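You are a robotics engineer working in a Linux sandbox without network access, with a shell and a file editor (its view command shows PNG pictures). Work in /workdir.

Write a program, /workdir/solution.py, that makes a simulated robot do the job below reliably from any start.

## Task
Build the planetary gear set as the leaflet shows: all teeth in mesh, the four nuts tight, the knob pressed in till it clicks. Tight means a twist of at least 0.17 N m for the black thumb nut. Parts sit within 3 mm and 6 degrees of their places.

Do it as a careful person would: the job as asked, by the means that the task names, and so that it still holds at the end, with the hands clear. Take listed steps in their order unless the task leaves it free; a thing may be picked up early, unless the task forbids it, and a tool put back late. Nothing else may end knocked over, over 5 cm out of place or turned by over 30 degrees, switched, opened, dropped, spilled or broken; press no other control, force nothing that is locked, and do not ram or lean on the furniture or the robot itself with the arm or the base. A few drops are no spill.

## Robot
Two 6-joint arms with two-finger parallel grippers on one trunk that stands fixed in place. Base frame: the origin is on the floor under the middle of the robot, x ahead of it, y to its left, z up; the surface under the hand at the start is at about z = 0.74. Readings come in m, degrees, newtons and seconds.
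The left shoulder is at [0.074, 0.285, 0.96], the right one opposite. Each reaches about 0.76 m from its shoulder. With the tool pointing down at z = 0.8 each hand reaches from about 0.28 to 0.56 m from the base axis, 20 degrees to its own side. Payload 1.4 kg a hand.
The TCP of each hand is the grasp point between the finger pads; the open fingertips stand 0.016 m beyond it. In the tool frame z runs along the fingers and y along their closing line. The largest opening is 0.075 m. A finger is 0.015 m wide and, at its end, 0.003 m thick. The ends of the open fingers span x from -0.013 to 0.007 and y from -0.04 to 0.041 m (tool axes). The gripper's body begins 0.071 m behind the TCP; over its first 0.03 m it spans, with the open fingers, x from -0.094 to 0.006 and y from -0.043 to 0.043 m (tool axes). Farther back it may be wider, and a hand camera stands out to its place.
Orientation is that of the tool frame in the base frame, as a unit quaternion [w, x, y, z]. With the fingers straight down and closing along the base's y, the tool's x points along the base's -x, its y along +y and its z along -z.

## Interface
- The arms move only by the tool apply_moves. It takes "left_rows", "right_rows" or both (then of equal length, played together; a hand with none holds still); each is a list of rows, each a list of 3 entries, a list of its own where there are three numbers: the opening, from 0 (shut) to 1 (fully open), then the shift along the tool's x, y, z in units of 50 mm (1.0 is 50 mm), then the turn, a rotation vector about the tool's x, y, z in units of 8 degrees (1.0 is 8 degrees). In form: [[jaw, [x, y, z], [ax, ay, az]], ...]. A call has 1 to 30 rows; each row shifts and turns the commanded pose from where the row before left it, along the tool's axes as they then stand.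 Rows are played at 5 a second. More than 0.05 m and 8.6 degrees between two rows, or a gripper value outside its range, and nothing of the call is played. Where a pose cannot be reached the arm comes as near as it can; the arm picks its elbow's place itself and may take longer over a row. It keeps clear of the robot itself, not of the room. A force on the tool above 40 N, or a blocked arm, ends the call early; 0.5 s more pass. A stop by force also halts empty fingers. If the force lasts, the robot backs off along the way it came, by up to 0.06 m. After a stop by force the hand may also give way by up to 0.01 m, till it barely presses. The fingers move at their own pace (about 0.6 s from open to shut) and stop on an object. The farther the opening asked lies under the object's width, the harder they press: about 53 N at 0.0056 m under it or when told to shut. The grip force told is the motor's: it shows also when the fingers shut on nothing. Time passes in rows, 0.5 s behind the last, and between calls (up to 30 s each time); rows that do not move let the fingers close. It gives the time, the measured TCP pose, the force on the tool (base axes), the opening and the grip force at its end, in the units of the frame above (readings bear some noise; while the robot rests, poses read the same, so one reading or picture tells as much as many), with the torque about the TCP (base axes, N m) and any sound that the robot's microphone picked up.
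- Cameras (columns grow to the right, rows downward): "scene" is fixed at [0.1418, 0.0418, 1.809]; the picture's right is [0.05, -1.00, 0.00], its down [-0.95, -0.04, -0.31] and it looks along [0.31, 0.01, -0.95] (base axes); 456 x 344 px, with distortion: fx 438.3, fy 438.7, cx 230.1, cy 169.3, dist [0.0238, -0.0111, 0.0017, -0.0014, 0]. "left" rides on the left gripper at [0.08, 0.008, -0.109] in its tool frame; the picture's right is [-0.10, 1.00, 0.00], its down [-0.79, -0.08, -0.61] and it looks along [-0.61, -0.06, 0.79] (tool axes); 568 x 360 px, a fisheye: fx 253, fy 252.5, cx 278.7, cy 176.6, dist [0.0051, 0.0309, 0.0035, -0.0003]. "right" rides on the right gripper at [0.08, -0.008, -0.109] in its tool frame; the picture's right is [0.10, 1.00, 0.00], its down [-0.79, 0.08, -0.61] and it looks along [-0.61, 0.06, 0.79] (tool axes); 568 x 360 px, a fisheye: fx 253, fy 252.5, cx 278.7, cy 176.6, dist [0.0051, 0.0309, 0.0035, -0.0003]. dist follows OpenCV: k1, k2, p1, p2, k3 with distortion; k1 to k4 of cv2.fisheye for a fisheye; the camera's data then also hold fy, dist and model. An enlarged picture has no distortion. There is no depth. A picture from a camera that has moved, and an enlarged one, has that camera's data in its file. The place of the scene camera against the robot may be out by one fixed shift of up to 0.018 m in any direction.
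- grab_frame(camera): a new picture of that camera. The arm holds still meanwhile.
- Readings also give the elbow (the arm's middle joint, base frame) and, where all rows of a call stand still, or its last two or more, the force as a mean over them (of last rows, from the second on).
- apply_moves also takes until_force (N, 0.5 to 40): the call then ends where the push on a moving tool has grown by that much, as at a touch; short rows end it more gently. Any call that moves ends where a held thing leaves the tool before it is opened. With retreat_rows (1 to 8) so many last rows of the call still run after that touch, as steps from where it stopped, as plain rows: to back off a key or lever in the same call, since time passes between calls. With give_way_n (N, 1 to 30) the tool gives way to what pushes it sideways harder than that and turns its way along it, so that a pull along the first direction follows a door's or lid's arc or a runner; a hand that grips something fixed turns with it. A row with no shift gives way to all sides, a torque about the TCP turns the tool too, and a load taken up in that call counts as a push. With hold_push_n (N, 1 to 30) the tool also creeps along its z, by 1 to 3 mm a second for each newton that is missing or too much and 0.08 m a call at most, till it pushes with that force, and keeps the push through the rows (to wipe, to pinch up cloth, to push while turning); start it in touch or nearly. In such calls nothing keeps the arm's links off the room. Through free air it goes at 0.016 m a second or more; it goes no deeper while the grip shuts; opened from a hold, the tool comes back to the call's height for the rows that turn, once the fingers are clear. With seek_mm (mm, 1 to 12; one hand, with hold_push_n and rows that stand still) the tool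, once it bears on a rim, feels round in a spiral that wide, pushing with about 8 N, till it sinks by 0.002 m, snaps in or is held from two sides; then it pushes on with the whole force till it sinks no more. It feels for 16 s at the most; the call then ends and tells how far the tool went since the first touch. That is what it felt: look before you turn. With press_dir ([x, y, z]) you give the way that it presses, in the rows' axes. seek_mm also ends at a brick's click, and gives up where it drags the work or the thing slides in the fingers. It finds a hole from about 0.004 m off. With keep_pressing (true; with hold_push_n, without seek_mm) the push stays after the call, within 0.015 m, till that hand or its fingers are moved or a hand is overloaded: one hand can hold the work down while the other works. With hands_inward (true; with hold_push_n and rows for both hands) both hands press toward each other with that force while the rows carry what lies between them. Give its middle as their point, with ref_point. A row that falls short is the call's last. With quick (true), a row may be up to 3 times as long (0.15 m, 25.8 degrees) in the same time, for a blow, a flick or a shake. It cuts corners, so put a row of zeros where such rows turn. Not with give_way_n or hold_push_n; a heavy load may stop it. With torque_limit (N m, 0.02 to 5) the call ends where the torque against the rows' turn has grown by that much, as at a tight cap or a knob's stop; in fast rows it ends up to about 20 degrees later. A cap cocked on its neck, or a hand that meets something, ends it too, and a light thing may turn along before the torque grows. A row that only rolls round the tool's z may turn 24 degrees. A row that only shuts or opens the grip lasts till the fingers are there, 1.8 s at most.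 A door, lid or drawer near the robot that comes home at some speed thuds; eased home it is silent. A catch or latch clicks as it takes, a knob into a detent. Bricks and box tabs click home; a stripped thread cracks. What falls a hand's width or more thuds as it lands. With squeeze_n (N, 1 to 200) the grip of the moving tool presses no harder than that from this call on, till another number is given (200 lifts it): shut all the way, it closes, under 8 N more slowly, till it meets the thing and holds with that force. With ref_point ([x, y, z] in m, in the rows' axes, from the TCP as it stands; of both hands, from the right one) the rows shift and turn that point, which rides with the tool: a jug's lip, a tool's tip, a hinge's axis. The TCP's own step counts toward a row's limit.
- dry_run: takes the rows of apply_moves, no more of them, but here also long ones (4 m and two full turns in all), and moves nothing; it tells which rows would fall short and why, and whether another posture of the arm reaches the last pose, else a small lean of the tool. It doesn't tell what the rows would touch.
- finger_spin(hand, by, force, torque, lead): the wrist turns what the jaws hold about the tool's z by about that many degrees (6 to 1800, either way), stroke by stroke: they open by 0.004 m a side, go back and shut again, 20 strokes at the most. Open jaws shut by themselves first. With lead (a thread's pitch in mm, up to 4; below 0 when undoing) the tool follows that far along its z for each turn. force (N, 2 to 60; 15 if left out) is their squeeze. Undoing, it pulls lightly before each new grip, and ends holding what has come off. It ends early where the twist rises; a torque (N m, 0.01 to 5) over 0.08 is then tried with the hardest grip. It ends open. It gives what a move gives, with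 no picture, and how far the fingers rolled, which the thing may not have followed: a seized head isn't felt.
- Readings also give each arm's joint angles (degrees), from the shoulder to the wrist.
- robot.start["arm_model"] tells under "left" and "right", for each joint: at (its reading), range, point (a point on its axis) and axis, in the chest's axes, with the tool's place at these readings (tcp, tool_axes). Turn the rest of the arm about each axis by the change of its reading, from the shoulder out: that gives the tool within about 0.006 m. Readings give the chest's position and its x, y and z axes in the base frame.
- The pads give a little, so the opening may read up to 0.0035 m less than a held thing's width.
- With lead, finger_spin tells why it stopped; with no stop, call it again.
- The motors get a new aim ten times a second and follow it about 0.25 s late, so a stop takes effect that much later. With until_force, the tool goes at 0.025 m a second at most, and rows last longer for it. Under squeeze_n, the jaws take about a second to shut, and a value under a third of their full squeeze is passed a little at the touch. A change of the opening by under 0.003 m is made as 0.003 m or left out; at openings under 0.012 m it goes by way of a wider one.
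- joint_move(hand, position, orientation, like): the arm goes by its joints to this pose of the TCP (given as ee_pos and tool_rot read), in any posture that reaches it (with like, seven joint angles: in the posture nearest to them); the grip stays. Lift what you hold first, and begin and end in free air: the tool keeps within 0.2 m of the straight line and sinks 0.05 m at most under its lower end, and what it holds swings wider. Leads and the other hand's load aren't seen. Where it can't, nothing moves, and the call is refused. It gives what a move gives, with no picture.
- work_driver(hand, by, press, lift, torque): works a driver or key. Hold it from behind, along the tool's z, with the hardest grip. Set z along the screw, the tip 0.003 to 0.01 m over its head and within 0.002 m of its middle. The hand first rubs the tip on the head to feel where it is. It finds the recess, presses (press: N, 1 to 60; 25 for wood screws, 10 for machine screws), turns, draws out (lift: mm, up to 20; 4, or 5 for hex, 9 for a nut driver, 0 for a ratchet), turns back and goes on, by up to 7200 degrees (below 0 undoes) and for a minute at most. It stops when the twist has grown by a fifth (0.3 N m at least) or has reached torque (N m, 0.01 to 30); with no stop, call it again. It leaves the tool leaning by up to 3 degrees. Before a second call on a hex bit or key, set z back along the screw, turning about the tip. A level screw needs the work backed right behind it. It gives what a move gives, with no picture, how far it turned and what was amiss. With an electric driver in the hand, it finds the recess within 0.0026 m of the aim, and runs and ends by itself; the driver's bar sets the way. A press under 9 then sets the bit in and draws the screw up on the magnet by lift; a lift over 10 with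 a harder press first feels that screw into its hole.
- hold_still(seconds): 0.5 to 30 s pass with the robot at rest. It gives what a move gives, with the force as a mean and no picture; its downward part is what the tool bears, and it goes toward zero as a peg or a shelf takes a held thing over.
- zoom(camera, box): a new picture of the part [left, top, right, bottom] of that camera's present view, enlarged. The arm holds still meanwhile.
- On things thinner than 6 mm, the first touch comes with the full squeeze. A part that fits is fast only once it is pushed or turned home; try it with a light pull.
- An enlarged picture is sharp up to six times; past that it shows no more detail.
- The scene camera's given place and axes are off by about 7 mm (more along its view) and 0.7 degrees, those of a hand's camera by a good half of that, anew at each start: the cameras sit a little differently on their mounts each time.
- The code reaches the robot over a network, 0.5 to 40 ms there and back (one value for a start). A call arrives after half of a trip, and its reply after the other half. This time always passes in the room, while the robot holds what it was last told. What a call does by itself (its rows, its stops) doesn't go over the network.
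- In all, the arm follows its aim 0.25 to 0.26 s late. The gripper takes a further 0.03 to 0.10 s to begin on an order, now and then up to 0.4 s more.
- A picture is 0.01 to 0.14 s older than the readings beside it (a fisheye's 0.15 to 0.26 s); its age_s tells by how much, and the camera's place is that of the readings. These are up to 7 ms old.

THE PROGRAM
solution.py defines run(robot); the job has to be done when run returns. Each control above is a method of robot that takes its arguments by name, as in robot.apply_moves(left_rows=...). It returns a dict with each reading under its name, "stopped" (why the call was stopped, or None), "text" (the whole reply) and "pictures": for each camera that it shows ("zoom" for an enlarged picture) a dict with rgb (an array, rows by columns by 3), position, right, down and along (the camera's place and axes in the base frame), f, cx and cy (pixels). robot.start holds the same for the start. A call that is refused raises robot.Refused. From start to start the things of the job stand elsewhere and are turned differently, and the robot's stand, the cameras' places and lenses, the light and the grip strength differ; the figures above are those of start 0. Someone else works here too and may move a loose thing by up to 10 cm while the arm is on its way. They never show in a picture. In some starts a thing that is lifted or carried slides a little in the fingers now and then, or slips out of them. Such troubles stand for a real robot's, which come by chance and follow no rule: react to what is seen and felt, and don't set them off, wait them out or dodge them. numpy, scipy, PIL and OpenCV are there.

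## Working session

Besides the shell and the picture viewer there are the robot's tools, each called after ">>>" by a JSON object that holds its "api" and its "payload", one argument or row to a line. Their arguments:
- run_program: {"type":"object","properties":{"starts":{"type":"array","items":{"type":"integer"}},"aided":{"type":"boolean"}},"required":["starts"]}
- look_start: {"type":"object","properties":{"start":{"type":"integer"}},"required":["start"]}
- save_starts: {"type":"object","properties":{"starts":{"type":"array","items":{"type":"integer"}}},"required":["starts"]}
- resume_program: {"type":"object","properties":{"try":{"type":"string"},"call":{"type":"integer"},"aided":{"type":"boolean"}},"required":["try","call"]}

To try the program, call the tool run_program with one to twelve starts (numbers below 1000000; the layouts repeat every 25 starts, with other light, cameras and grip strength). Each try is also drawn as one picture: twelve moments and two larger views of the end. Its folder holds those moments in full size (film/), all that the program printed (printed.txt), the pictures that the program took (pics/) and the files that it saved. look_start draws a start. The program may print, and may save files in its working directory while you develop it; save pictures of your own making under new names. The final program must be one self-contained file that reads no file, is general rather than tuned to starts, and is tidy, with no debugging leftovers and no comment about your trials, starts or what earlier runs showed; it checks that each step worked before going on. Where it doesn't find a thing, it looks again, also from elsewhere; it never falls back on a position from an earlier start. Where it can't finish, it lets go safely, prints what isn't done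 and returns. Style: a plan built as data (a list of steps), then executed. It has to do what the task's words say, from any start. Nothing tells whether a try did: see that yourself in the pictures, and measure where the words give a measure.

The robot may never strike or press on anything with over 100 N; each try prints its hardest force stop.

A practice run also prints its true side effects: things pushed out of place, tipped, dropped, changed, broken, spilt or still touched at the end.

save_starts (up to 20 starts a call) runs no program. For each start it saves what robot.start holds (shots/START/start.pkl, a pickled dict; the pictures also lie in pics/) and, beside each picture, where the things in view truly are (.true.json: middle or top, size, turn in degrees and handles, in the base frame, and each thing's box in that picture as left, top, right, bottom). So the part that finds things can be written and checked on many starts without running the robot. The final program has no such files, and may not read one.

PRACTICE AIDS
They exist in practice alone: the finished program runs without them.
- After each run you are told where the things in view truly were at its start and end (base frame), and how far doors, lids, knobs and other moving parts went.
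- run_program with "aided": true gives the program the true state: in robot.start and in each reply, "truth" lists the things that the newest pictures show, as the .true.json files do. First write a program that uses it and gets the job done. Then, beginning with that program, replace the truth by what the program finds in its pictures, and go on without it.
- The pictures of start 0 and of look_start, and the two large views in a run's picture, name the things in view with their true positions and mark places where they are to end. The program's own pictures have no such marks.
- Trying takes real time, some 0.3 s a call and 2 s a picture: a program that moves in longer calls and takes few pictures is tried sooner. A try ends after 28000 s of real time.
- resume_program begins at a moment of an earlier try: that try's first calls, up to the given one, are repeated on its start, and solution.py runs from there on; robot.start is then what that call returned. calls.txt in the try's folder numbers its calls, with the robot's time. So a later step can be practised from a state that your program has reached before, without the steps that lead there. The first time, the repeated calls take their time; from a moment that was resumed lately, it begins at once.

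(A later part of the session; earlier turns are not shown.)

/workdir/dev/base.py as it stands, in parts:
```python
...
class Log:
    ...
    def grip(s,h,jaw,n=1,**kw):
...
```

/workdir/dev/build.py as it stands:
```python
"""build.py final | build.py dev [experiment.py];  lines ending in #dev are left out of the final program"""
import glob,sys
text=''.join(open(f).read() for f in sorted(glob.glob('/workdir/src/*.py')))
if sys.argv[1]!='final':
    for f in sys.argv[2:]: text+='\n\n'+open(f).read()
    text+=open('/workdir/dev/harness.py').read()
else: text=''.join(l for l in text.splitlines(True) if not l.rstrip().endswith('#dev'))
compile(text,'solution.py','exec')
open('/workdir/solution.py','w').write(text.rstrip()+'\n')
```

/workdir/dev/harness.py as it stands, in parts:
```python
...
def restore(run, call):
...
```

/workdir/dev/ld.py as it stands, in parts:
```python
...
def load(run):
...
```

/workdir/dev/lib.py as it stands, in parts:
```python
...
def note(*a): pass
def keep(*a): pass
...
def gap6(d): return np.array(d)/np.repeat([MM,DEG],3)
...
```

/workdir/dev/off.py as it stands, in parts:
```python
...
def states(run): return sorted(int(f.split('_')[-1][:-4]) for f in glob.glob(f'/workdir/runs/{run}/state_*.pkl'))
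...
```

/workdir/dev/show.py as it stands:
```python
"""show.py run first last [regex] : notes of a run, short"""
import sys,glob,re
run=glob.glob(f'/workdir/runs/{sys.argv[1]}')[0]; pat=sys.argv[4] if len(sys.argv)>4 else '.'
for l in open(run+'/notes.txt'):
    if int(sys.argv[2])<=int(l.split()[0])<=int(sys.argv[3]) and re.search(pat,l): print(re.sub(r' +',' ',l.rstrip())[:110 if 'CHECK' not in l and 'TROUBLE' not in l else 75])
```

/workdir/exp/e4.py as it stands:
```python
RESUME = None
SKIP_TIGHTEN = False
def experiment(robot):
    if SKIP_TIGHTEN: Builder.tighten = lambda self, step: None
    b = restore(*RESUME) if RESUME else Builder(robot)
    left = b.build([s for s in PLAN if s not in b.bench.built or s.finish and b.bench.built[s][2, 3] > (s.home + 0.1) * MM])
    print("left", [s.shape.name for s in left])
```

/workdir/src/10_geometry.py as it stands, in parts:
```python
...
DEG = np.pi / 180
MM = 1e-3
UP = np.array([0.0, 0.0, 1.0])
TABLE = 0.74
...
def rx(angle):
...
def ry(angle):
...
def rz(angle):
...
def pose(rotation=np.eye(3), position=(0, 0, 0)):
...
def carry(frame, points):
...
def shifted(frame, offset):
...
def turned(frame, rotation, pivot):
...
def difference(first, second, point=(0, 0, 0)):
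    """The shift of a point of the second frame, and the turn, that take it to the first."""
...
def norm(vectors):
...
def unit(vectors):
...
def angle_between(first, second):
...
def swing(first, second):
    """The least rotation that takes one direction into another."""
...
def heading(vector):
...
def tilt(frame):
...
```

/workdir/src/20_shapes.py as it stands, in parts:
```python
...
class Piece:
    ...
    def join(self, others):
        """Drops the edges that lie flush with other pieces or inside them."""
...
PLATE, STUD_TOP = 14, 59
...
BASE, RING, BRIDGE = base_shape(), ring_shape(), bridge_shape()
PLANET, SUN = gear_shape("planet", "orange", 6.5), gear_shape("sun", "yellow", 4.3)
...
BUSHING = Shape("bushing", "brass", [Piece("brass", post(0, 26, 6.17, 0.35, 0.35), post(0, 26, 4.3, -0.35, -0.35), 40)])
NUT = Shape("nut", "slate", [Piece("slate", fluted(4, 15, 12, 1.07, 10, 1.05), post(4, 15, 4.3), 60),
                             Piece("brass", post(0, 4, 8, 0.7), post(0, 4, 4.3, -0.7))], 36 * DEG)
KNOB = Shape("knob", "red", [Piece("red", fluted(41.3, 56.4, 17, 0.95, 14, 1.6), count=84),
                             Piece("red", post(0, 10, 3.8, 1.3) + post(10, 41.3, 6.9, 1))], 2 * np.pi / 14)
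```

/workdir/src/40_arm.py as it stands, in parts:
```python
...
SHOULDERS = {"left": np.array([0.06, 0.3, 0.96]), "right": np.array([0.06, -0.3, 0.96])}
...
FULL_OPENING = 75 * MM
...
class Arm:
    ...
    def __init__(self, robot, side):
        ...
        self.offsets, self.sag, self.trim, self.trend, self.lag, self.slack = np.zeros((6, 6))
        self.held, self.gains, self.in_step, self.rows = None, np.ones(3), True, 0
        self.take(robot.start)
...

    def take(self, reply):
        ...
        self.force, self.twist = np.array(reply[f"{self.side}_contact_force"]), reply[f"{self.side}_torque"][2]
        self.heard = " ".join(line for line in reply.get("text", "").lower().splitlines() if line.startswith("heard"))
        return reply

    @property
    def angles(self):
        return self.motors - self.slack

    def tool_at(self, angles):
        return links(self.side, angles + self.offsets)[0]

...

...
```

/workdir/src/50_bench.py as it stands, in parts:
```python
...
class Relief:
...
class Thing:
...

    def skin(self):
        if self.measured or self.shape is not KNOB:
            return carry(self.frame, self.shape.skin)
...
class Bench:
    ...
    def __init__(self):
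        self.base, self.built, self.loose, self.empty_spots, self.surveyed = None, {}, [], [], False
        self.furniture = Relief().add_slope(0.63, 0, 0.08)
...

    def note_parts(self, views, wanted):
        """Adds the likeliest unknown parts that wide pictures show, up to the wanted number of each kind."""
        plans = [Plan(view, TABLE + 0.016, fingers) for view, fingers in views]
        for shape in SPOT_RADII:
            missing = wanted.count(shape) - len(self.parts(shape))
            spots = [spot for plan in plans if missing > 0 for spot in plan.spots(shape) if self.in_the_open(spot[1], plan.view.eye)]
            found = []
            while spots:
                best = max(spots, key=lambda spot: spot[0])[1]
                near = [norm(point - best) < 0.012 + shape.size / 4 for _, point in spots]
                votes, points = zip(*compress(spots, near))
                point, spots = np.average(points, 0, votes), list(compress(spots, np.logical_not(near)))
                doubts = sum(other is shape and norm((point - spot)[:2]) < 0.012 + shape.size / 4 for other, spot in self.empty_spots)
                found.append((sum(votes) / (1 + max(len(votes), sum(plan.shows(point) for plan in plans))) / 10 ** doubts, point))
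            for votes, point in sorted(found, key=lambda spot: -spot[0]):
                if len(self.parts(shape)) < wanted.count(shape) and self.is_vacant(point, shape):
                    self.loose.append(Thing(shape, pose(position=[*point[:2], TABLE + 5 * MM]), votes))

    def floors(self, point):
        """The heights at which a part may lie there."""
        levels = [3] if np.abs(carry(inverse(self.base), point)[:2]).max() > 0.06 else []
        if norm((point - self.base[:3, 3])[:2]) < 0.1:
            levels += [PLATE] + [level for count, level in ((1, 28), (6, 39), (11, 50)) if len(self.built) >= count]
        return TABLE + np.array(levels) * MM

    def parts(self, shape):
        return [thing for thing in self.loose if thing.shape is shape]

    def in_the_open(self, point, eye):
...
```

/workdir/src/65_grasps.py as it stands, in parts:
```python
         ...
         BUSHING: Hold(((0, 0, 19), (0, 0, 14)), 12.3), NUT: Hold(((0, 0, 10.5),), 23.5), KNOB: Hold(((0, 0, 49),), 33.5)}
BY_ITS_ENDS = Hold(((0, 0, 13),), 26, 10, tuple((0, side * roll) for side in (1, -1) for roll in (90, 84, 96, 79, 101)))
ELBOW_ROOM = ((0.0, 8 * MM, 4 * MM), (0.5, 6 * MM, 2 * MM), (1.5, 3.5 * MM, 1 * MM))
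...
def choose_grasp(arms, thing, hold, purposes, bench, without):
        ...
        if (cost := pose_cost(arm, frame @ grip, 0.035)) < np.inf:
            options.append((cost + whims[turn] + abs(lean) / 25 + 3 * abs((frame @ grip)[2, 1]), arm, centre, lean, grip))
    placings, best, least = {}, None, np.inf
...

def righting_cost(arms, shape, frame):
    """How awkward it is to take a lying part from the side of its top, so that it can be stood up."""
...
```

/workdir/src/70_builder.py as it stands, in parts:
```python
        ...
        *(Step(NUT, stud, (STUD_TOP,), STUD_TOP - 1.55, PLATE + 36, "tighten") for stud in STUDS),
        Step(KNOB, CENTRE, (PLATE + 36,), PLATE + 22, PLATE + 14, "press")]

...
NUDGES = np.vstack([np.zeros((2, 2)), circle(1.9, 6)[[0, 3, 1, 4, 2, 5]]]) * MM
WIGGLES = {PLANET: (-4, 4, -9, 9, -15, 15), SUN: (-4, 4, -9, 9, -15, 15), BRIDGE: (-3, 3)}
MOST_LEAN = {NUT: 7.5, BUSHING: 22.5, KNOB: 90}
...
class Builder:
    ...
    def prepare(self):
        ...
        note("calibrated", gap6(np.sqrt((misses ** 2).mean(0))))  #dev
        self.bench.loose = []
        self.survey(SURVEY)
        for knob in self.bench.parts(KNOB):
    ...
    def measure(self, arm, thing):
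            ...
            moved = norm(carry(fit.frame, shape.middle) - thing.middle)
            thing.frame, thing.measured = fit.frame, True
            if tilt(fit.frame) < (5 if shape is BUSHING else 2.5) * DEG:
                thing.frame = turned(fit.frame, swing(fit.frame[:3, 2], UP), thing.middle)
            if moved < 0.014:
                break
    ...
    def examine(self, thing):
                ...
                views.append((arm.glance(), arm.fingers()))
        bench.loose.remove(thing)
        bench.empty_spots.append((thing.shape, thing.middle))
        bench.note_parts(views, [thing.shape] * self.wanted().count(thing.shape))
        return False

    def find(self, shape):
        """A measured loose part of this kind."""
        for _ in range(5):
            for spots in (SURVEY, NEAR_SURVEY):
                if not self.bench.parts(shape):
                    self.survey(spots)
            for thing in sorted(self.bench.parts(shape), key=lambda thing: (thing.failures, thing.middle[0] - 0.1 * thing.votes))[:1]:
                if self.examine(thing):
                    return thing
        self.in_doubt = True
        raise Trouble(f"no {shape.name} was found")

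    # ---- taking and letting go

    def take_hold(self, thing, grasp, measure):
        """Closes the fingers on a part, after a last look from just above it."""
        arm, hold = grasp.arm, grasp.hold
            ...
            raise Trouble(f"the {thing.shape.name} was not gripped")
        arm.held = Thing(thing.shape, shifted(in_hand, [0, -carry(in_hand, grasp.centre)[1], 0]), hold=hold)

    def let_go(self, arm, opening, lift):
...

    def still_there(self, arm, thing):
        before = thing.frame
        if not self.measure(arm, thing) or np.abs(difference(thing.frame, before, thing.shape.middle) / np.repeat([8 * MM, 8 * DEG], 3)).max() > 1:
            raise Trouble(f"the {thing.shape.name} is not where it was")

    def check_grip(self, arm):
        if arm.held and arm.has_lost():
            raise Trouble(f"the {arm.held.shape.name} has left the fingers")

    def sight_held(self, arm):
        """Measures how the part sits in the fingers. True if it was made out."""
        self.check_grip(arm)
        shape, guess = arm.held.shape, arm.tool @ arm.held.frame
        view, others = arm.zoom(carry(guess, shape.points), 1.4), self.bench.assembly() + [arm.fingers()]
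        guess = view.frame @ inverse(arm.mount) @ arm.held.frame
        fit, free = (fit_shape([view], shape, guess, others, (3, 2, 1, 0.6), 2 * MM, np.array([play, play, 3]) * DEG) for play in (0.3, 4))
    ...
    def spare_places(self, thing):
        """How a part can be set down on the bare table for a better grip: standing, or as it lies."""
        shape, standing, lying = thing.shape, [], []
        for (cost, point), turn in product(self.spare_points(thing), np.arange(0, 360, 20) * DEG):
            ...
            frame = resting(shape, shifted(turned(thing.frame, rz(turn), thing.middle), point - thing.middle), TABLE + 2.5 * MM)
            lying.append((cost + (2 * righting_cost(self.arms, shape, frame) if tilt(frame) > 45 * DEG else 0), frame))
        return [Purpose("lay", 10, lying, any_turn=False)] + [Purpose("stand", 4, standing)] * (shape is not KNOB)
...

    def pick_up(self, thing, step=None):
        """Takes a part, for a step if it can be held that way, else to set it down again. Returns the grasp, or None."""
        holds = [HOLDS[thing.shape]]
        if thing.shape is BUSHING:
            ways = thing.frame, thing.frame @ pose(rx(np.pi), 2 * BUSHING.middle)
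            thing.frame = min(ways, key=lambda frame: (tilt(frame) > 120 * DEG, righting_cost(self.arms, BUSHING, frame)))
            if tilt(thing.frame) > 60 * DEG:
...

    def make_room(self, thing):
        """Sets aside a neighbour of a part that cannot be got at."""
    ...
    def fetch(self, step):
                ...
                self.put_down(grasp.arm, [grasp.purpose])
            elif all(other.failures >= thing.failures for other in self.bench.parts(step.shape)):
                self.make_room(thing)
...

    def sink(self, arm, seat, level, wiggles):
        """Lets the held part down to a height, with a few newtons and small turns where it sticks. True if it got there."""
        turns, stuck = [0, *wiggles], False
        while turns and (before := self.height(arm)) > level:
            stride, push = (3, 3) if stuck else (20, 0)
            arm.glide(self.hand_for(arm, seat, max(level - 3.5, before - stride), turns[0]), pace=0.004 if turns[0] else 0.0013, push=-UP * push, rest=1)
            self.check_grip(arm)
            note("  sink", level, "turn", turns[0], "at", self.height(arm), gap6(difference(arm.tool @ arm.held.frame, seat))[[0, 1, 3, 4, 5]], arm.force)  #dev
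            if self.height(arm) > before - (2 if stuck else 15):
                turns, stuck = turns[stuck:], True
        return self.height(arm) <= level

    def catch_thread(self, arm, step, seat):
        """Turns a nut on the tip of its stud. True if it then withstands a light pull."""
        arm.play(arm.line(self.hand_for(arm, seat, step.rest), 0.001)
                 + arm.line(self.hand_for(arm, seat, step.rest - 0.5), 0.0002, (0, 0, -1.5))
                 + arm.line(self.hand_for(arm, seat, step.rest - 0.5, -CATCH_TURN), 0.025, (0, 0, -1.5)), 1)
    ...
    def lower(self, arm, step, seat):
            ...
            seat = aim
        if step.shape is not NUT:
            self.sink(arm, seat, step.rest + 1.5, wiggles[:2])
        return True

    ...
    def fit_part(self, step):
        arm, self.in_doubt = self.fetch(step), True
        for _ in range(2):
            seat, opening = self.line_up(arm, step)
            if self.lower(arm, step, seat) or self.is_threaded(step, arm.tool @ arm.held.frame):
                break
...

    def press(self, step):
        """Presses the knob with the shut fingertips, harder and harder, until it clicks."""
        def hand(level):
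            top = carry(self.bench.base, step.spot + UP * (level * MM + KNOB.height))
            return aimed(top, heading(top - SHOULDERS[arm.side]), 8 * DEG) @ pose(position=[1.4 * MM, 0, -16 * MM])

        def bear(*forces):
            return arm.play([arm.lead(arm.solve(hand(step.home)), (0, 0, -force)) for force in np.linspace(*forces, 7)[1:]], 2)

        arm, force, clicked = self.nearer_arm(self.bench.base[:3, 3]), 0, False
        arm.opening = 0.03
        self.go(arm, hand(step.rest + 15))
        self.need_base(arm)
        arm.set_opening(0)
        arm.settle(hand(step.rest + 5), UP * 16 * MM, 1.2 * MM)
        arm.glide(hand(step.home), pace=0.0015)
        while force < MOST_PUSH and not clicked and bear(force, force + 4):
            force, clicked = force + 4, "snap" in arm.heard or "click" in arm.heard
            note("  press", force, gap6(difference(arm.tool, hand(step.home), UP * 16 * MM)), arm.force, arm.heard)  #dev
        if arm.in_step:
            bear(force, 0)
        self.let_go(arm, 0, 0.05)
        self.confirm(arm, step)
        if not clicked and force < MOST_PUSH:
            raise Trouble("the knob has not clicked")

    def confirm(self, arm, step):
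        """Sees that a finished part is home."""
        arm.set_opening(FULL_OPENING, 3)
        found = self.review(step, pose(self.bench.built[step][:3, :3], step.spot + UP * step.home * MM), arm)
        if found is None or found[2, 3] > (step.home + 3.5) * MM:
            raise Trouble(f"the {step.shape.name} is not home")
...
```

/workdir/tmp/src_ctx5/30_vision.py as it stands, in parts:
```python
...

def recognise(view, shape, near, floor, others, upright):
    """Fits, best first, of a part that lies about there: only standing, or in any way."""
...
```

View /workdir/tmp/m.png

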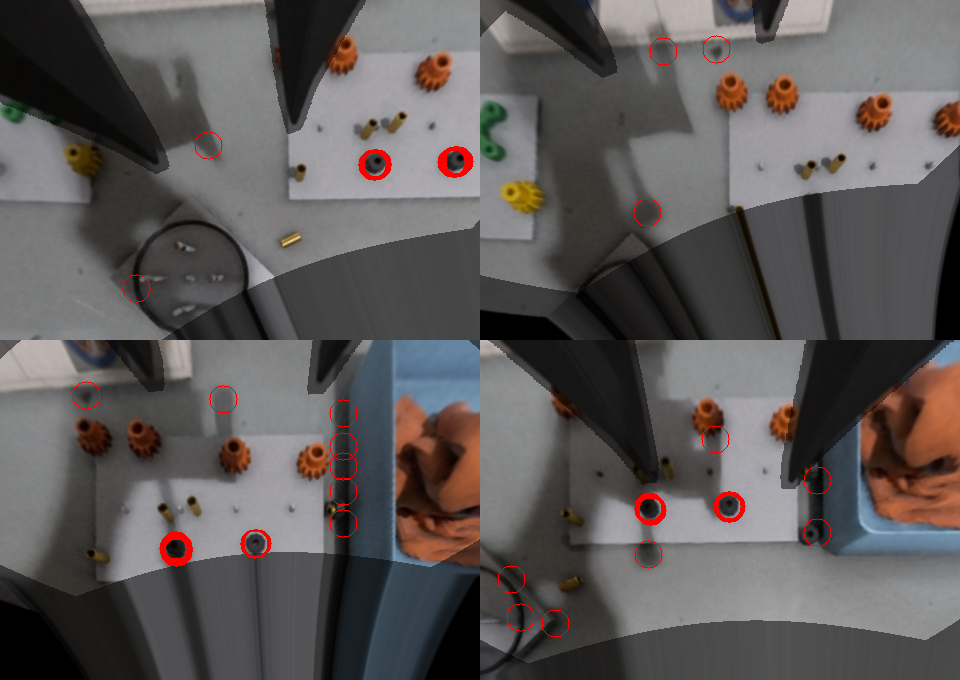

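```bash
cd /workdir && cp -r src tmp/src_ctx7 && python - <<'EOF'
import re
def sub(p,a,b,n=1):
    s=open(p).read(); assert s.count(a)>=1,(p,a); assert n==0 or s.count(a)==n,(p,a,s.count(a)); open(p,'w').write(s.replace(a,b))
B='src/70_builder.py'; G='src/65_grasps.py'; N='src/50_bench.py'; A='src/40_arm.py'
# ---- leads
sub(N,"self.base, self.built, self.loose, self.empty_spots, self.surveyed = None, {}, [], [], False",
 "self.base, self.built, self.surveyed = None, {}, False\n        self.loose, self.leads, self.empty_spots = [], [], []")
s=open(N).read(); a=s.index("    def note_parts("); b=s.index("    def floors(")
s=s[:a]+'''    def note_parts(self, views, wanted):
        """Notes where wide pictures seem to show missing parts, and takes the likeliest leads as the wanted parts."""
        plans = [Plan(view, TABLE + 0.016, fingers) for view, fingers in views]
        for shape in [shape for shape in SPOT_RADII if wanted.count(shape) > len(self.parts(shape))]:
            spots = [spot for plan in plans for spot in plan.spots(shape) if self.in_the_open(spot[1], plan.view.eye)]
            while spots:
                best = max(spots, key=lambda spot: spot[0])[1]
                near = [norm(point - best) < 0.012 + shape.size / 4 for _, point in spots]
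                votes, points = zip(*compress(spots, near))
                point, spots = np.average(points, 0, votes), list(compress(spots, np.logical_not(near)))
                votes = sum(votes) / (1 + max(len(votes), sum(plan.shows(point) for plan in plans)))
                lead = Thing(shape, pose(position=[*point[:2], TABLE + 5 * MM]), votes)
                lead.votes /= 5 ** sum(lead.is_like(other) for other in self.empty_spots)
                self.leads.append(lead)
        for lead in sorted(self.leads, key=lambda lead: -lead.votes):
            if not self.is_vacant(lead.middle, lead.shape):
                self.leads.remove(lead)
            elif len(self.parts(lead.shape)) < wanted.count(lead.shape):
                self.leads.remove(lead)
                self.loose.append(lead)

    def forget(self, thing):
        """Notes that a part is not where it was thought to be."""
        self.loose.remove(thing)
        self.empty_spots.append(thing)
        self.leads = [lead for lead in self.leads if not lead.is_like(thing)]

'''+s[b:]
s=s.replace('''    def skin(self):
        if self.measured or''','''    def is_like(self, other):
        return other.shape is self.shape and norm((other.middle - self.middle)[:2]) < 0.012 + self.shape.size / 4

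    def skin(self):
        if self.measured or''')
open(N,'w').write(s)
sub(B,'''        bench.loose.remove(thing)
        bench.empty_spots.append((thing.shape, thing.middle))
''','''        bench.forget(thing)
''')
sub(B,'''        self.bench.loose = []
        self.survey(SURVEY)''','''        self.bench.loose, self.bench.leads = [], []
        self.survey(SURVEY)''')
s=open(B).read(); a=s.index("    def find(self, shape):"); b=s.index("    # ---- taking and letting go")
s=s[:a]+'''    def find(self, shape):
        """A measured loose part of this kind. After some false leads, or with none, the table is surveyed anew."""
        bench = self.bench
        for spots in (None, SURVEY, NEAR_SURVEY):
            if spots:
                bench.loose = [thing for thing in bench.loose if thing.measured or thing.shape is not shape]
                bench.leads = [lead for lead in bench.leads if lead.shape is not shape or spots is NEAR_SURVEY]
                self.survey(spots)
            for doubt in (1.5, 1.5, 3, 9):
                things = sorted(bench.parts(shape), key=lambda thing: (thing.failures + doubt * thing.is_doubtful, thing.middle[0] - 0.1 * thing.votes))
                if things and self.examine(things[0]):
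                    return things[0]
        self.in_doubt = True
        raise Trouble(f"no {shape.name} was found")

'''+s[b:]
open(B,'w').write(s)
sub(N,'''    def is_like(self, other):''','''    @property
    def is_doubtful(self):
        return not self.measured and self.votes < 0.45

    def is_like(self, other):''')
sub(B,'''            elif all(other.failures >= thing.failures for other in self.bench.parts(step.shape)):''','''            elif thing.failures > 1:''')
# ---- last look
s=open(B).read(); a=s.index("    def still_there("); b=s.index("    def check_grip(")
s=s[:a]+'''    def still_there(self, arm, thing):
        """Measures a part once more from just above. Where the bin hides it, or on a second try, the measure from before may stand."""
        view = arm.zoom(thing.middle + AXES * (thing.shape.size / 2 + 5 * MM), 1.0)
        if view is None or not self.bench.furniture.shows(view.eye, thing.middle):
            return
        fit = fit_shape([view], thing.shape, thing.frame, self.bench.assembly() + arm.in_view(), (5, 3, 2, 1, 0.6), np.array([5, 5, 3]) * MM, 1.5 * DEG)
        change = difference(fit.frame, thing.frame, thing.shape.middle)
        keep(thing.shape.name, view, [(thing.shape, fit.frame)], fit.score)  #dev
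        note("  again", thing.shape.name, fit.score, gap6(change))  #dev
        if fit.score > 0.45 and norm(change[:3]) < 9 * MM and norm(change[3:5]) < 7 * DEG:
            thing.frame = levelled(thing.shape, fit.frame)
        elif thing.failures < 2:
            raise Trouble(f"the {thing.shape.name} is not where it was")

'''+s[b:]
s=s.replace('''            thing.frame, thing.measured = fit.frame, True
            if tilt(fit.frame) < (5 if shape is BUSHING else 2.5) * DEG:
                thing.frame = turned(fit.frame, swing(fit.frame[:3, 2], UP), thing.middle)
''','''            thing.frame, thing.measured = levelled(shape, fit.frame), True
''')
s=s.replace('''        arm.held = Thing(thing.shape, shifted(in_hand, [0, -carry(in_hand, grasp.centre)[1], 0]), hold=hold)
''','''        axis, centre = in_hand[:3, 2], carry(in_hand, grasp.centre)
        in_hand = turned(in_hand, swing(axis, unit(axis * ([0, 1, 0] if hold is BY_ITS_ENDS else [1, 0, 1]))), centre)
        arm.held = Thing(thing.shape, shifted(in_hand, [0, -centre[1], 0]), hold=hold)
''')
open(B,'w').write(s)
sub('src/30_vision.py','''def recognise(view,''','''def levelled(shape, frame):
    """A part that seems to stand or to lie nearly level is taken to do so."""
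    axis = frame[:3, 2]
    for level in (UP, unit(axis * [1, 1, 0] + [1e-9, 0, 0])):
        if angle_between(axis, level) < (5 if shape is BUSHING else 2.5) * DEG:
            return turned(frame, swing(axis, level), carry(frame, shape.middle))
    return frame


def recognise(view,''')
# ---- askew grips
sub(G,"BY_ITS_ENDS = Hold(((0, 0, 13),), 26, 10, tuple((0, side * roll) for side in (1, -1) for roll in (90, 84, 96, 79, 101)))",
 "BY_ITS_ENDS = Hold(((0, 0, 13),), 26, 10, ((0, 90), (0, -90)))\nASKEW = tuple(product(np.arange(-142.5, 143, 7.5), (0, -7, 7, -14, 14)))")
sub(G,"abs(lean) / 25 + 3 *","abs(lean) / 25 + abs(roll) / 10 + 3 *")
sub(B,"        holds = [HOLDS[thing.shape]]\n","        holds, relief = [HOLDS[thing.shape], replace(HOLDS[thing.shape], attitudes=ASKEW)], self.bench.relief(thing)\n")
sub(B,"righting_cost(self.arms, BUSHING, frame)","righting_cost(self.arms, BUSHING, frame, relief)")
sub(B,"shape, standing, lying = thing.shape, [], []","shape, relief, standing, lying = thing.shape, self.bench.relief(thing), [], []")
sub(B,"righting_cost(self.arms, shape, frame)","righting_cost(self.arms, shape, frame, relief)")
s=open(G).read(); a=s.index("def righting_cost(")
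s=s[:a]+'''def righting_cost(arms, shape, frame, relief):
    """How awkward it is to take a lying part from the side of its top, so that it can be stood up."""
    hold, way, least = HOLDS[shape], heading(-frame[:3, 2]), 5
    for arm, (turn, lean) in product(arms, ((0, 45 * DEG), (np.pi, -45 * DEG))):
        tool = aimed(carry(frame, np.array(hold.centres[0]) * MM), way + turn, lean) @ pose(position=-UP * 16 * MM)
        if (cost := pose_cost(arm, tool, 0.03)) < least:
            least = min(least, cost + free_opening(relief, tool, hold.width * MM, 0)[0])
    return least


'''
open(G,'w').write(s)
# ---- sinking
s=open(B).read(); a=s.index("    def sink(self"); b=s.index("    def catch_thread(")
s=s[:a]+'''    def sink(self, arm, seat, level, wiggles):
        """Lets the held part down to a height, with a few newtons, small turns and nudges where it sticks. True if it got there."""
        ways, stuck = [(0, NUDGES[0]), *zip(wiggles, NUDGES[1:])], False
        aim = seat
        while ways and (before := self.height(arm)) > level:
            (turn, nudge), (stride, push) = ways[0], (3, 3) if stuck else (20, 0)
            arm.glide(self.hand_for(arm, shifted(aim, [*nudge, 0]), max(level - 3.5, before - stride), turn), pace=0.003 if turn else 0.0013, push=-UP * push, rest=1)
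            self.check_grip(arm)
            note("  sink", level, "turn", turn, "at", self.height(arm), gap6(difference(arm.tool @ arm.held.frame, seat))[[0, 1, 3, 4, 5]], arm.force)  #dev
            if not turn:
                aim = shifted(seat, np.clip((aim - seat - 0.5 * (arm.tool @ arm.held.frame - seat))[:3, 3], -2 * MM, 2 * MM) * [1, 1, 0])
            if self.height(arm) > before - (2 if stuck else 15):
                ways, stuck = ways[stuck:], True
        return self.height(arm) <= level

'''+s[b:]
s=s.replace('''        if step.shape is not NUT:
            self.sink(arm, seat, step.rest + 1.5, wiggles[:2])
''','''        if step.shape is not NUT and self.sink(arm, seat, step.rest + 4, wiggles):
            self.sink(arm, seat, step.rest + 1.5, wiggles[:2])
''')
s=s.replace("WIGGLES = {PLANET: (-4, 4, -9, 9, -15, 15), SUN: (-4, 4, -9, 9, -15, 15), BRIDGE: (-3, 3)}",
 "WIGGLES = {PLANET: (-4, 4, -9, 9, -15, 15), SUN: (-4, 4, -9, 9, -15, 15), BRIDGE: (-2, 2, -3, 3), KNOB: (-5, 5, -5, 5)}")
# ---- knob
s=s.replace("Step(KNOB, CENTRE, (PLATE + 36,), PLATE + 22, PLATE + 14, \"press\")","Step(KNOB, CENTRE, (PLATE + 36,), PLATE + 17, PLATE + 14, \"press\")")
a=s.index("    def press(self, step):"); b=s.index("    def confirm(")
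s=s[:a]+'''    def press(self, step):
        """Presses the middle of the knob with the shut fingertips, harder and harder, until it clicks."""
        def hand(level):
            top = carry(self.bench.base, step.spot + UP * (level * MM + KNOB.height)) + [*1.5 * NUDGES[self.setbacks % len(NUDGES)], 0]
            return aimed(top, heading(top - SHOULDERS[arm.side]), 8 * DEG) @ pose(position=[-2.5 * MM, 0, -16 * MM])

        def bear(*forces):
            return arm.play([arm.lead(arm.solve(hand(step.home)), (0, 0, -force)) for force in np.linspace(*forces, 7)[1:]], 2)

        def clicked():
            return any("snap" in other.heard or "click" in other.heard for other in self.arms)

        arm, force = self.nearer_arm(self.bench.base[:3, 3]), 0
        arm.opening = FULL_OPENING
        self.go(arm, hand(step.rest + 22))
        self.need_base(arm)
        arm.set_opening(0)
        arm.settle(hand(step.rest + 7), UP * 16 * MM, 1 * MM)
        arm.glide(hand(step.home), pace=0.0015)
        while force < MOST_PUSH and not clicked() and bear(force, force + 4):
            force += 4
            note("  press", force, gap6(difference(arm.tool, hand(step.home), UP * 16 * MM)), arm.force, arm.heard)  #dev
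        if arm.in_step:
            bear(force, 0)
        self.let_go(arm, 0, 0.05)
        if not clicked():
            raise Trouble("the knob has not clicked")
        self.confirm(arm, step)

'''+s[b:]
s=s.replace("found[2, 3] > (step.home + 3.5) * MM","found[2, 3] > (step.home + 4) * MM")
s=s.replace('''        arm, self.in_doubt = self.fetch(step), True
''','''        arm, self.in_doubt = self.fetch(step), True
        for other in self.arms:
            other.heard = ""
''')
open(B,'w').write(s)
sub(A,'''        self.heard = " ".join(line''','''        self.heard += " ".join(line''')
sub(A,"self.held, self.gains, self.in_step, self.rows = None, np.ones(3), True, 0","self.held, self.gains, self.in_step, self.rows, self.heard = None, np.ones(3), True, 0, \"\"")
EOF
head -20 src/10_geometry.py; grep -n "def swing" -A6 src/10_geometry.py; grep -n "def unit" -A3 src/10_geometry.py; python dev/show.py 032_start10 540 874 'grasp|put|STEP|TROU' | head -30; grep -h "heard" runs/032_start*/calls.txt | cut -c1-100 | head; cd dev; python - <<'EOF'
from rec import *
for r in (1,3,5,10,16,19):
    log=pickle.load(open(f'/workdir/runs/032_start{r}/log.pkl','rb'))
    print(r,[(i,l) for i,(n,k,x) in enumerate(log) for l in x.get('text','').splitlines() if l.startswith('heard')][:12], {x.get('stopped') for _,_,x in log})
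EOF
```

```text
"""Builds the planetary gear set of the leaflet with two soft arms and their hand cameras.

Every part is found by its colour, measured by fitting a solid model to enlarged
pictures, carried to the base, lined up there by sight and seated by touch.
"""
from contextlib import suppress
from copy import copy
from dataclasses import dataclass, field
from functools import cached_property, lru_cache
from itertools import combinations, compress, product

import cv2
import numpy as np
from scipy.ndimage import maximum_filter1d
from scipy.optimize import least_squares
from scipy.spatial.transform import Rotation

DEG = np.pi / 180
MM = 1e-3
UP = np.array([0.0, 0.0, 1.0])
93:def swing(first, second):
94-    """The least rotation that takes one direction into another."""
95-    axis = np.cross(first, second)
96-    if norm(axis) < 1e-9:
97-        axis = np.cross(first, [0.6, 0.8, 0.1])
98-    return rot(unit(axis) * angle_between(first, second))
99-
85:def unit(vectors):
86-    return vectors / np.maximum(norm(vectors), 1e-12)[..., None]
87-
88-
563 STEP 10 bridge
566 grasp bridge left fit lean 7.50 in part 7.50 open 38.00
588 STEP 11 nut
592 grasp nut right fit lean 0.00 in part 0.00 open 39.50
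688 STEP 12 nut
693 grasp nut left stand lean 52.74 in part 37.50 open 39.50
707 put nut [260.3 200.2 740.0] tilt 0.32 lean 37.78 [0.2 0.7 3.7]
713 grasp nut left fit lean 0.00 in part 0.00 open 39.50
785 STEP 13 nut
791 grasp nut right stand lean 2.60 in part 37.50 open 39.50
794 TROUBLE the nut is not where it was ri(0,-1,z14) su(-1,0,z14) br(0,-1,z
797 STEP 13 nut
799 grasp nut right fit lean 0.00 in part 0.00 open 39.50
870 STEP 14 nut
874 grasp nut right stand lean 2.91 in part 37.50 open 39.50
1 [] {None, 'stopped in row 24 (right hand): the torque grew by the amount asked; the commanded pose is now the measured one', 'stopped in row 22 (right hand): the torque grew by the amount asked; the commanded pose is now the measured one'}
3 [(952, 'heard: snap')] {None, 'stopped in row 24 (right hand): the torque grew by the amount asked; the commanded pose is now the measured one', 'stopped in row 19 (right hand): the torque grew by the amount asked; the commanded pose is now the measured one', 'stopped in row 3 (right hand): the torque grew by the amount asked; the commanded pose is now the measured one'}
5 [] {None, 'stopped in row 24 (right hand): the torque grew by the amount asked; the commanded pose is now the measured one', 'stopped in row 8 (right hand): the torque grew by the amount asked; the commanded pose is now the measured one'}
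10 [] {None, 'stopped in row 24 (left hand): the torque grew by the amount asked; the commanded pose is now the measured one', 'stopped in row 24 (right hand): the torque grew by the amount asked; the commanded pose is now the measured one', 'stopped in row 9 (right hand): the torque grew by the amount asked; the commanded pose is now the measured one'}
16 [] {None}
19 [] {None}
```

```bash
cd /workdir && python - <<'EOF'
def sub(p,a,b,n=1):
    s=open(p).read(); assert s.count(a)==n,(p,a,s.count(a)); open(p,'w').write(s.replace(a,b))
B='src/70_builder.py'
sub('src/10_geometry.py',"import dataclass, field","import dataclass, field, replace")
sub(B,'''                bench.loose = [thing for thing in bench.loose if thing.measured or thing.shape is not shape]
                bench.leads = [lead for lead in bench.leads if lead.shape is not shape or spots is NEAR_SURVEY]
''','''                bench.loose = [thing for thing in bench.loose if not (thing.is_doubtful and thing.shape is shape)]
''')
s=open(B).read(); a=s.index("    def pick_up("); b=s.index("    def make_room(")
s=s[:a]+'''    def best_grasp(self, thing, step):
        """How to take a part: for a step if it can be held that way, else to set it down again. None if there is no way."""
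        holds, relief = [HOLDS[thing.shape], replace(HOLDS[thing.shape], attitudes=ASKEW)], self.bench.relief(thing)
        if thing.shape is BUSHING:
            ways = thing.frame, thing.frame @ pose(rx(np.pi), 2 * BUSHING.middle)
            thing.frame = min(ways, key=lambda frame: (tilt(frame) > 120 * DEG, righting_cost(self.arms, BUSHING, frame, relief)))
            if tilt(thing.frame) > 60 * DEG:
                beside_a_mat = thing.middle[0] > 0.36 and thing.failures % 2 == 0
                holds.insert(0 if beside_a_mat else 1, BY_ITS_ENDS)
        purposes = [self.fitting(step, thing.frame)] if step else []
        purposes += [] if step and self.is_threaded(step, thing.frame) else self.spare_places(thing)
        return next(filter(None, (choose_grasp(self.arms, thing, hold, purposes, self.bench, thing) for hold in holds)), None)

    def pick_up(self, thing, step=None):
        """Takes a part. Returns the grasp, or None if there is none."""
        grasp = self.best_grasp(thing, step)
        thing.failures += 1
        if grasp:
            arm, self.taken = grasp.arm, thing
            note(" grasp", thing.shape.name, arm.side, grasp.purpose.name, "lean", 180 - tilt(thing.frame @ grasp.grip) / DEG, "in part", 180 - tilt(grasp.grip) / DEG, "roll", np.arcsin(grasp.grip[2, 1]) / DEG, "open", grasp.opening / MM)  #dev
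            self.take_hold(thing, grasp, self.still_there)
            self.bench.loose.remove(thing)
            if not (step and self.is_threaded(step, thing.frame)):
                arm.glide(shifted(arm.goal, UP * 0.025), pace=0.008)
            self.check_grip(arm)
        return grasp

'''+s[b:]
open(B,'w').write(s)
EOF
cat > dev/feas.py <<'EOF'
"""feas.py starts... : which grips the planner finds for the true layouts, with the bin as near as its grid allows"""
from off import *
import json
NAMES={'ring gear':RING,'sun gear':SUN,'cross bridge':BRIDGE,'brass bushing':BUSHING,'planet gear':PLANET,'black thumb nut':NUT}
for s in map(int,sys.argv[1:]):
    T={}
    for f in glob.glob(f'/workdir/shots/{s}/pics/*.true.json'):
        d=json.load(open(f)); d=d if isinstance(d,list) else d['things']
        for t in d: T[(t['name'],tuple(t['centre']))]=t
    b=restore('032_start5',111); bench=b.bench; bench.loose=[]; bench.leads=[]
    for a in b.arms: a.offsets=np.zeros(6)
    base=[t for t in T.values() if t['name']=='gear base'][0]['centre']
    for t in T.values():
        if t['name'] not in NAMES: continue
        sh=NAMES[t['name']]; c=np.array(t['centre'])
        if t['tilt']>80: way=t['yaw']*DEG+np.pi/2*(sh is BUSHING and 0); R=rz(way+np.pi/2)@ry(np.pi/2) if sh is NUT else rz(t['yaw']*DEG+np.pi/2)@ry(np.pi/2)
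        else:
            way=np.pi if c[0]<base[0]-0.085 else 0 if c[0]>base[0]+0.065 else -np.pi/2 if c[1]<base[1]-0.3 else np.pi/2
            R=rz(way)@ry(t['tilt']*DEG)@rz(t['yaw']*DEG-way)
        fr=pose(R,c-R@sh.middle); fr=shifted(fr,UP*max(0,TABLE-carry(fr,sh.points)[:,2].min()))
        bench.loose.append(Thing(sh,fr,1,True))
    low=min(t.skin()[:,1].min() for t in bench.loose); wall=max(w for w in -0.305-0.05*np.arange(-1,6) if w<min(low-0.001,base[1]-0.425))
    bench.furniture=Relief().add_slope(base[0]+0.15,0,base[1]); bench.furniture.heights[285:560,:int((wall+0.8)*1000)+2]=BIN_TOP
    bench.base=pose(rz(0.3),[0.3,base[1]-np.clip(base[1],-.12,.12),TABLE]); out=[]
    for step in PLAN[:-1]:
        for th in sorted(bench.parts(step.shape),key=lambda t:t.middle[0]):
            t0=time.time(); gr=b.best_grasp(th,step); gap=(th.middle[1]-wall)*1000
            if gr is None or gr.purpose.name=='lay' or gr.hold is not HOLDS[th.shape] or gap<45:
                hidden=gr and not bench.furniture.shows(carry(shifted(th.frame@gr.grip,UP*.03),gr.arm.mount[:3,3]),th.middle)
                out.append(f"{th.shape.name[:3]}(x{th.middle[0]:.2f} gap{gap:.0f} t{tilt(th.frame)/DEG:.0f}):"+(f"{gr.purpose.name} L{180-tilt(th.frame@gr.grip)/DEG:.0f}"+' ends'*(gr.hold is BY_ITS_ENDS)+' askew'*(gr.hold.attitudes is ASKEW)+' blind'*hidden+f" o{gr.opening/MM-gr.hold.width:.0f}" if gr else 'NONE')+(f' {time.time()-t0:.0f}s' if time.time()-t0>4 else ''))
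            if gr: break
        bench.loose.remove(th); bench.built[step]=b.places(step)[0]
    print(s,'|'.join(out),flush=True)
EOF
cd dev; (OMP_NUM_THREADS=1 python feas.py $(seq 0 12) > ../tmp/f1.txt 2>&1 & sleep 3; OMP_NUM_THREADS=1 python feas.py $(seq 13 24) > ../tmp/f2.txt 2>&1; wait); cat ../tmp/f1.txt ../tmp/f2.txt
```

```text
0 nut(x0.48 gap26 t29):stand L16 o16
1 bus(x0.55 gap27 t0):fit L0 blind o16|nut(x0.42 gap26 t28):fit L25 blind o12|nut(x0.60 gap75 t40):lay L20 o16
2 pla(x0.55 gap44 t0):fit L0 o16
3 
4 bus(x0.39 gap34 t0):fit L0 o16|nut(x0.45 gap26 t7):fit L7 blind o16
5 bus(x0.52 gap357 t90):lay L10 ends o16|nut(x0.41 gap26 t7):fit L7 blind o16|nut(x0.49 gap16 t90):lay L0 askew blind o12
6 bus(x0.48 gap26 t0):fit L15 o16|pla(x0.59 gap44 t0):fit L0 o16
7 bus(x0.48 gap30 t0):fit L8 o16|pla(x0.57 gap37 t0):fit L0 o16
8 bus(x0.44 gap39 t0):fit L0 o16
9 bus(x0.41 gap26 t0):fit L8 o12
10 pla(x0.65 gap32 t13):stand L42 o16|nut(x0.51 gap28 t36):stand L6 blind o16
11 nut(x0.44 gap31 t0):fit L8 o16
12 nut(x0.48 gap41 t0):fit L0 o16|nut(x0.57 gap28 t42):stand L12 blind o16
13 pla(x0.56 gap38 t0):fit L0 o16|nut(x0.49 gap35 t0):fit L8 o16
14 pla(x0.52 gap44 t0):fit L0 o16
15 bus(x0.54 gap38 t0):fit L0 o16|nut(x0.47 gap26 t7):fit L7 blind o16
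16 bus(x0.60 gap50 t90):stand L45 askew o12
17 bus(x0.53 gap61 t90):lay L0 ends o16
18 bus(x0.52 gap38 t0):fit L0 o16
19 bus(x0.46 gap15 t90):stand L45 o16
20 nut(x0.42 gap10 t90):stand L45 o12
21 bus(x0.51 gap38 t0):fit L0 o16|pla(x0.59 gap36 t14):stand L26 o12|nut(x0.44 gap25 t24):fit L24 blind o16
22 
23 bus(x0.48 gap26 t0):fit L8 o16
24 bus(x0.45 gap26 t0):fit L0 blind o16
```

```bash
cd /workdir/dev && sed -i 's/int((wall+0.8)\*1000)+2/int((wall+0.8)*1000)+int(os.environ.get("W",2))/' feas.py && (W=9 OMP_NUM_THREADS=1 python feas.py $(seq 0 12) > ../tmp/f1.txt 2>&1 & sleep 3; W=9 OMP_NUM_THREADS=1 python feas.py $(seq 13 24) > ../tmp/f2.txt 2>&1; wait); cat ../tmp/f1.txt ../tmp/f2.txt | grep -E "NONE|askew|lay|Error"; cd ..; cat > tmp/t4.py <<'EOF'
import sys; sys.path.insert(0,'/workdir/dev')
from off import *
b=restore('032_start5',782); b.bench.leads=[]; b.bench.empty_spots=[]
F=pickle.load(open('/workdir/runs/032_start5/fits.pkl','rb'))
th=Thing(NUT,[f for f in F if f[0]==796][0][4][0][1],1,True); b.bench.loose=[th]
for k in range(4):
    th.failures=k; t=time.time(); gr=b.best_grasp(th,PLAN[13]); print(gr and (gr.arm.side,gr.purpose.name,round(180-tilt(th.frame@gr.grip)/DEG),round(180-tilt(gr.grip)/DEG),gr.opening,(th.frame@gr.grip)[:3,0].round(2)),round(time.time()-t,1))
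b=restore('032_start16',states('032_start16')[-1]); b.bench.leads=[]; b.bench.empty_spots=[]
F=pickle.load(open('/workdir/runs/032_start16/fits.pkl','rb'))
for c in (226,228,242):
  th=b.bench.parts(BUSHING)[0]; th.frame=levelled(BUSHING,[f for f in F if f[0]==c][0][4][0][1]); th.measured=True
  for k in range(2):
    th.failures=k; t=time.time(); gr=b.best_grasp(th,PLAN[4]); print(c,gr and (gr.arm.side,gr.purpose.name,round(180-tilt(th.frame@gr.grip)/DEG),round(180-tilt(gr.grip)/DEG),gr.opening,(th.frame@gr.grip)[:3,0].round(2)),round(time.time()-t,1))
  if c==228: b.bench.loose=[th]
b=restore('032_start5',134); b.bench.leads=[]; b.bench.empty_spots=[]
F=pickle.load(open('/workdir/runs/032_start5/fits.pkl','rb'))
th=min(b.bench.parts(BUSHING),key=lambda t:t.middle[0]); th.frame=levelled(BUSHING,[f for f in F if f[0]==139][0][4][0][1]); th.measured=True
for k in range(3):
    t=time.time(); gr=b.best_grasp(th,PLAN[1]); print(gr and (gr.arm.side,gr.purpose.name,round(180-tilt(th.frame@gr.grip)/DEG),round(180-tilt(gr.grip)/DEG),gr.opening),round(time.time()-t,1))
    if gr.purpose.name=='fit': break
    c,target,o=best_placing(gr.arm,gr.grip,gr.hold.width*MM,gr.purpose,b.bench.relief(th)); th.frame=resting(BUSHING,target,TABLE); print(c,th.middle)
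EOF
cd tmp; OMP_NUM_THREADS=1 python t4.py
```

```text
1 bus(x0.55 gap27 t0):fit L0 blind o16|nut(x0.42 gap26 t28):fit L28 blind o12|nut(x0.60 gap75 t40):lay L20 o16
5 bus(x0.52 gap357 t90):lay L10 ends o16|nut(x0.41 gap26 t7):fit L9 blind o16|nut(x0.49 gap16 t90):NONE
16 bus(x0.60 gap50 t90):stand L45 askew o12
17 bus(x0.53 gap61 t90):lay L0 ends o16
20 nut(x0.42 gap10 t90):NONE|nut(x0.42 gap10 t90):NONE|nut(x0.42 gap10 t90):NONE|nut(x0.42 gap10 t90):NONE
('right', 'lay', 0, 90, 0.0395, array([-0.  , -1.  ,  0.01])) 1.5
('right', 'lay', 0, 90, 0.0395, array([-0.  , -1.  ,  0.01])) 1.4
('right', 'lay', 0, 90, 0.0395, array([-0.  , -1.  ,  0.01])) 1.4
('right', 'lay', 0, 90, 0.0395, array([-0.  , -1.  ,  0.01])) 1.4
226 ('right', 'stand', 45, 45, 0.0283, array([-0.71,  0.05, -0.71])) 2.5
226 ('right', 'stand', 45, 45, 0.0283, array([-0.71,  0.05, -0.71])) 2.4
228 ('right', 'stand', 45, 45, 0.0283, array([-0.7 ,  0.07, -0.71])) 2.4
228 ('right', 'stand', 45, 45, 0.0283, array([-0.7 ,  0.07, -0.71])) 1.7
242 ('right', 'stand', 45, 45, 0.024300000000000002, array([-0.71, -0.03, -0.71])) 1.5
242 ('right', 'stand', 45, 45, 0.024300000000000002, array([-0.71, -0.03, -0.71])) 2.7
('left', 'lay', 30, 60, 0.0283) 1.5
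0.21349418734504325 [ 0.33   -0.23    0.7461]
('left', 'stand', 45, 45, 0.0283) 1.3
1.0192246674039636 [0.26  0.2   0.753]
('left', 'fit', 0, 0, 0.0283) 0.5
```

```bash
cd /workdir && python dev/build.py dev exp/e4.py
```

```text
(no output)
```

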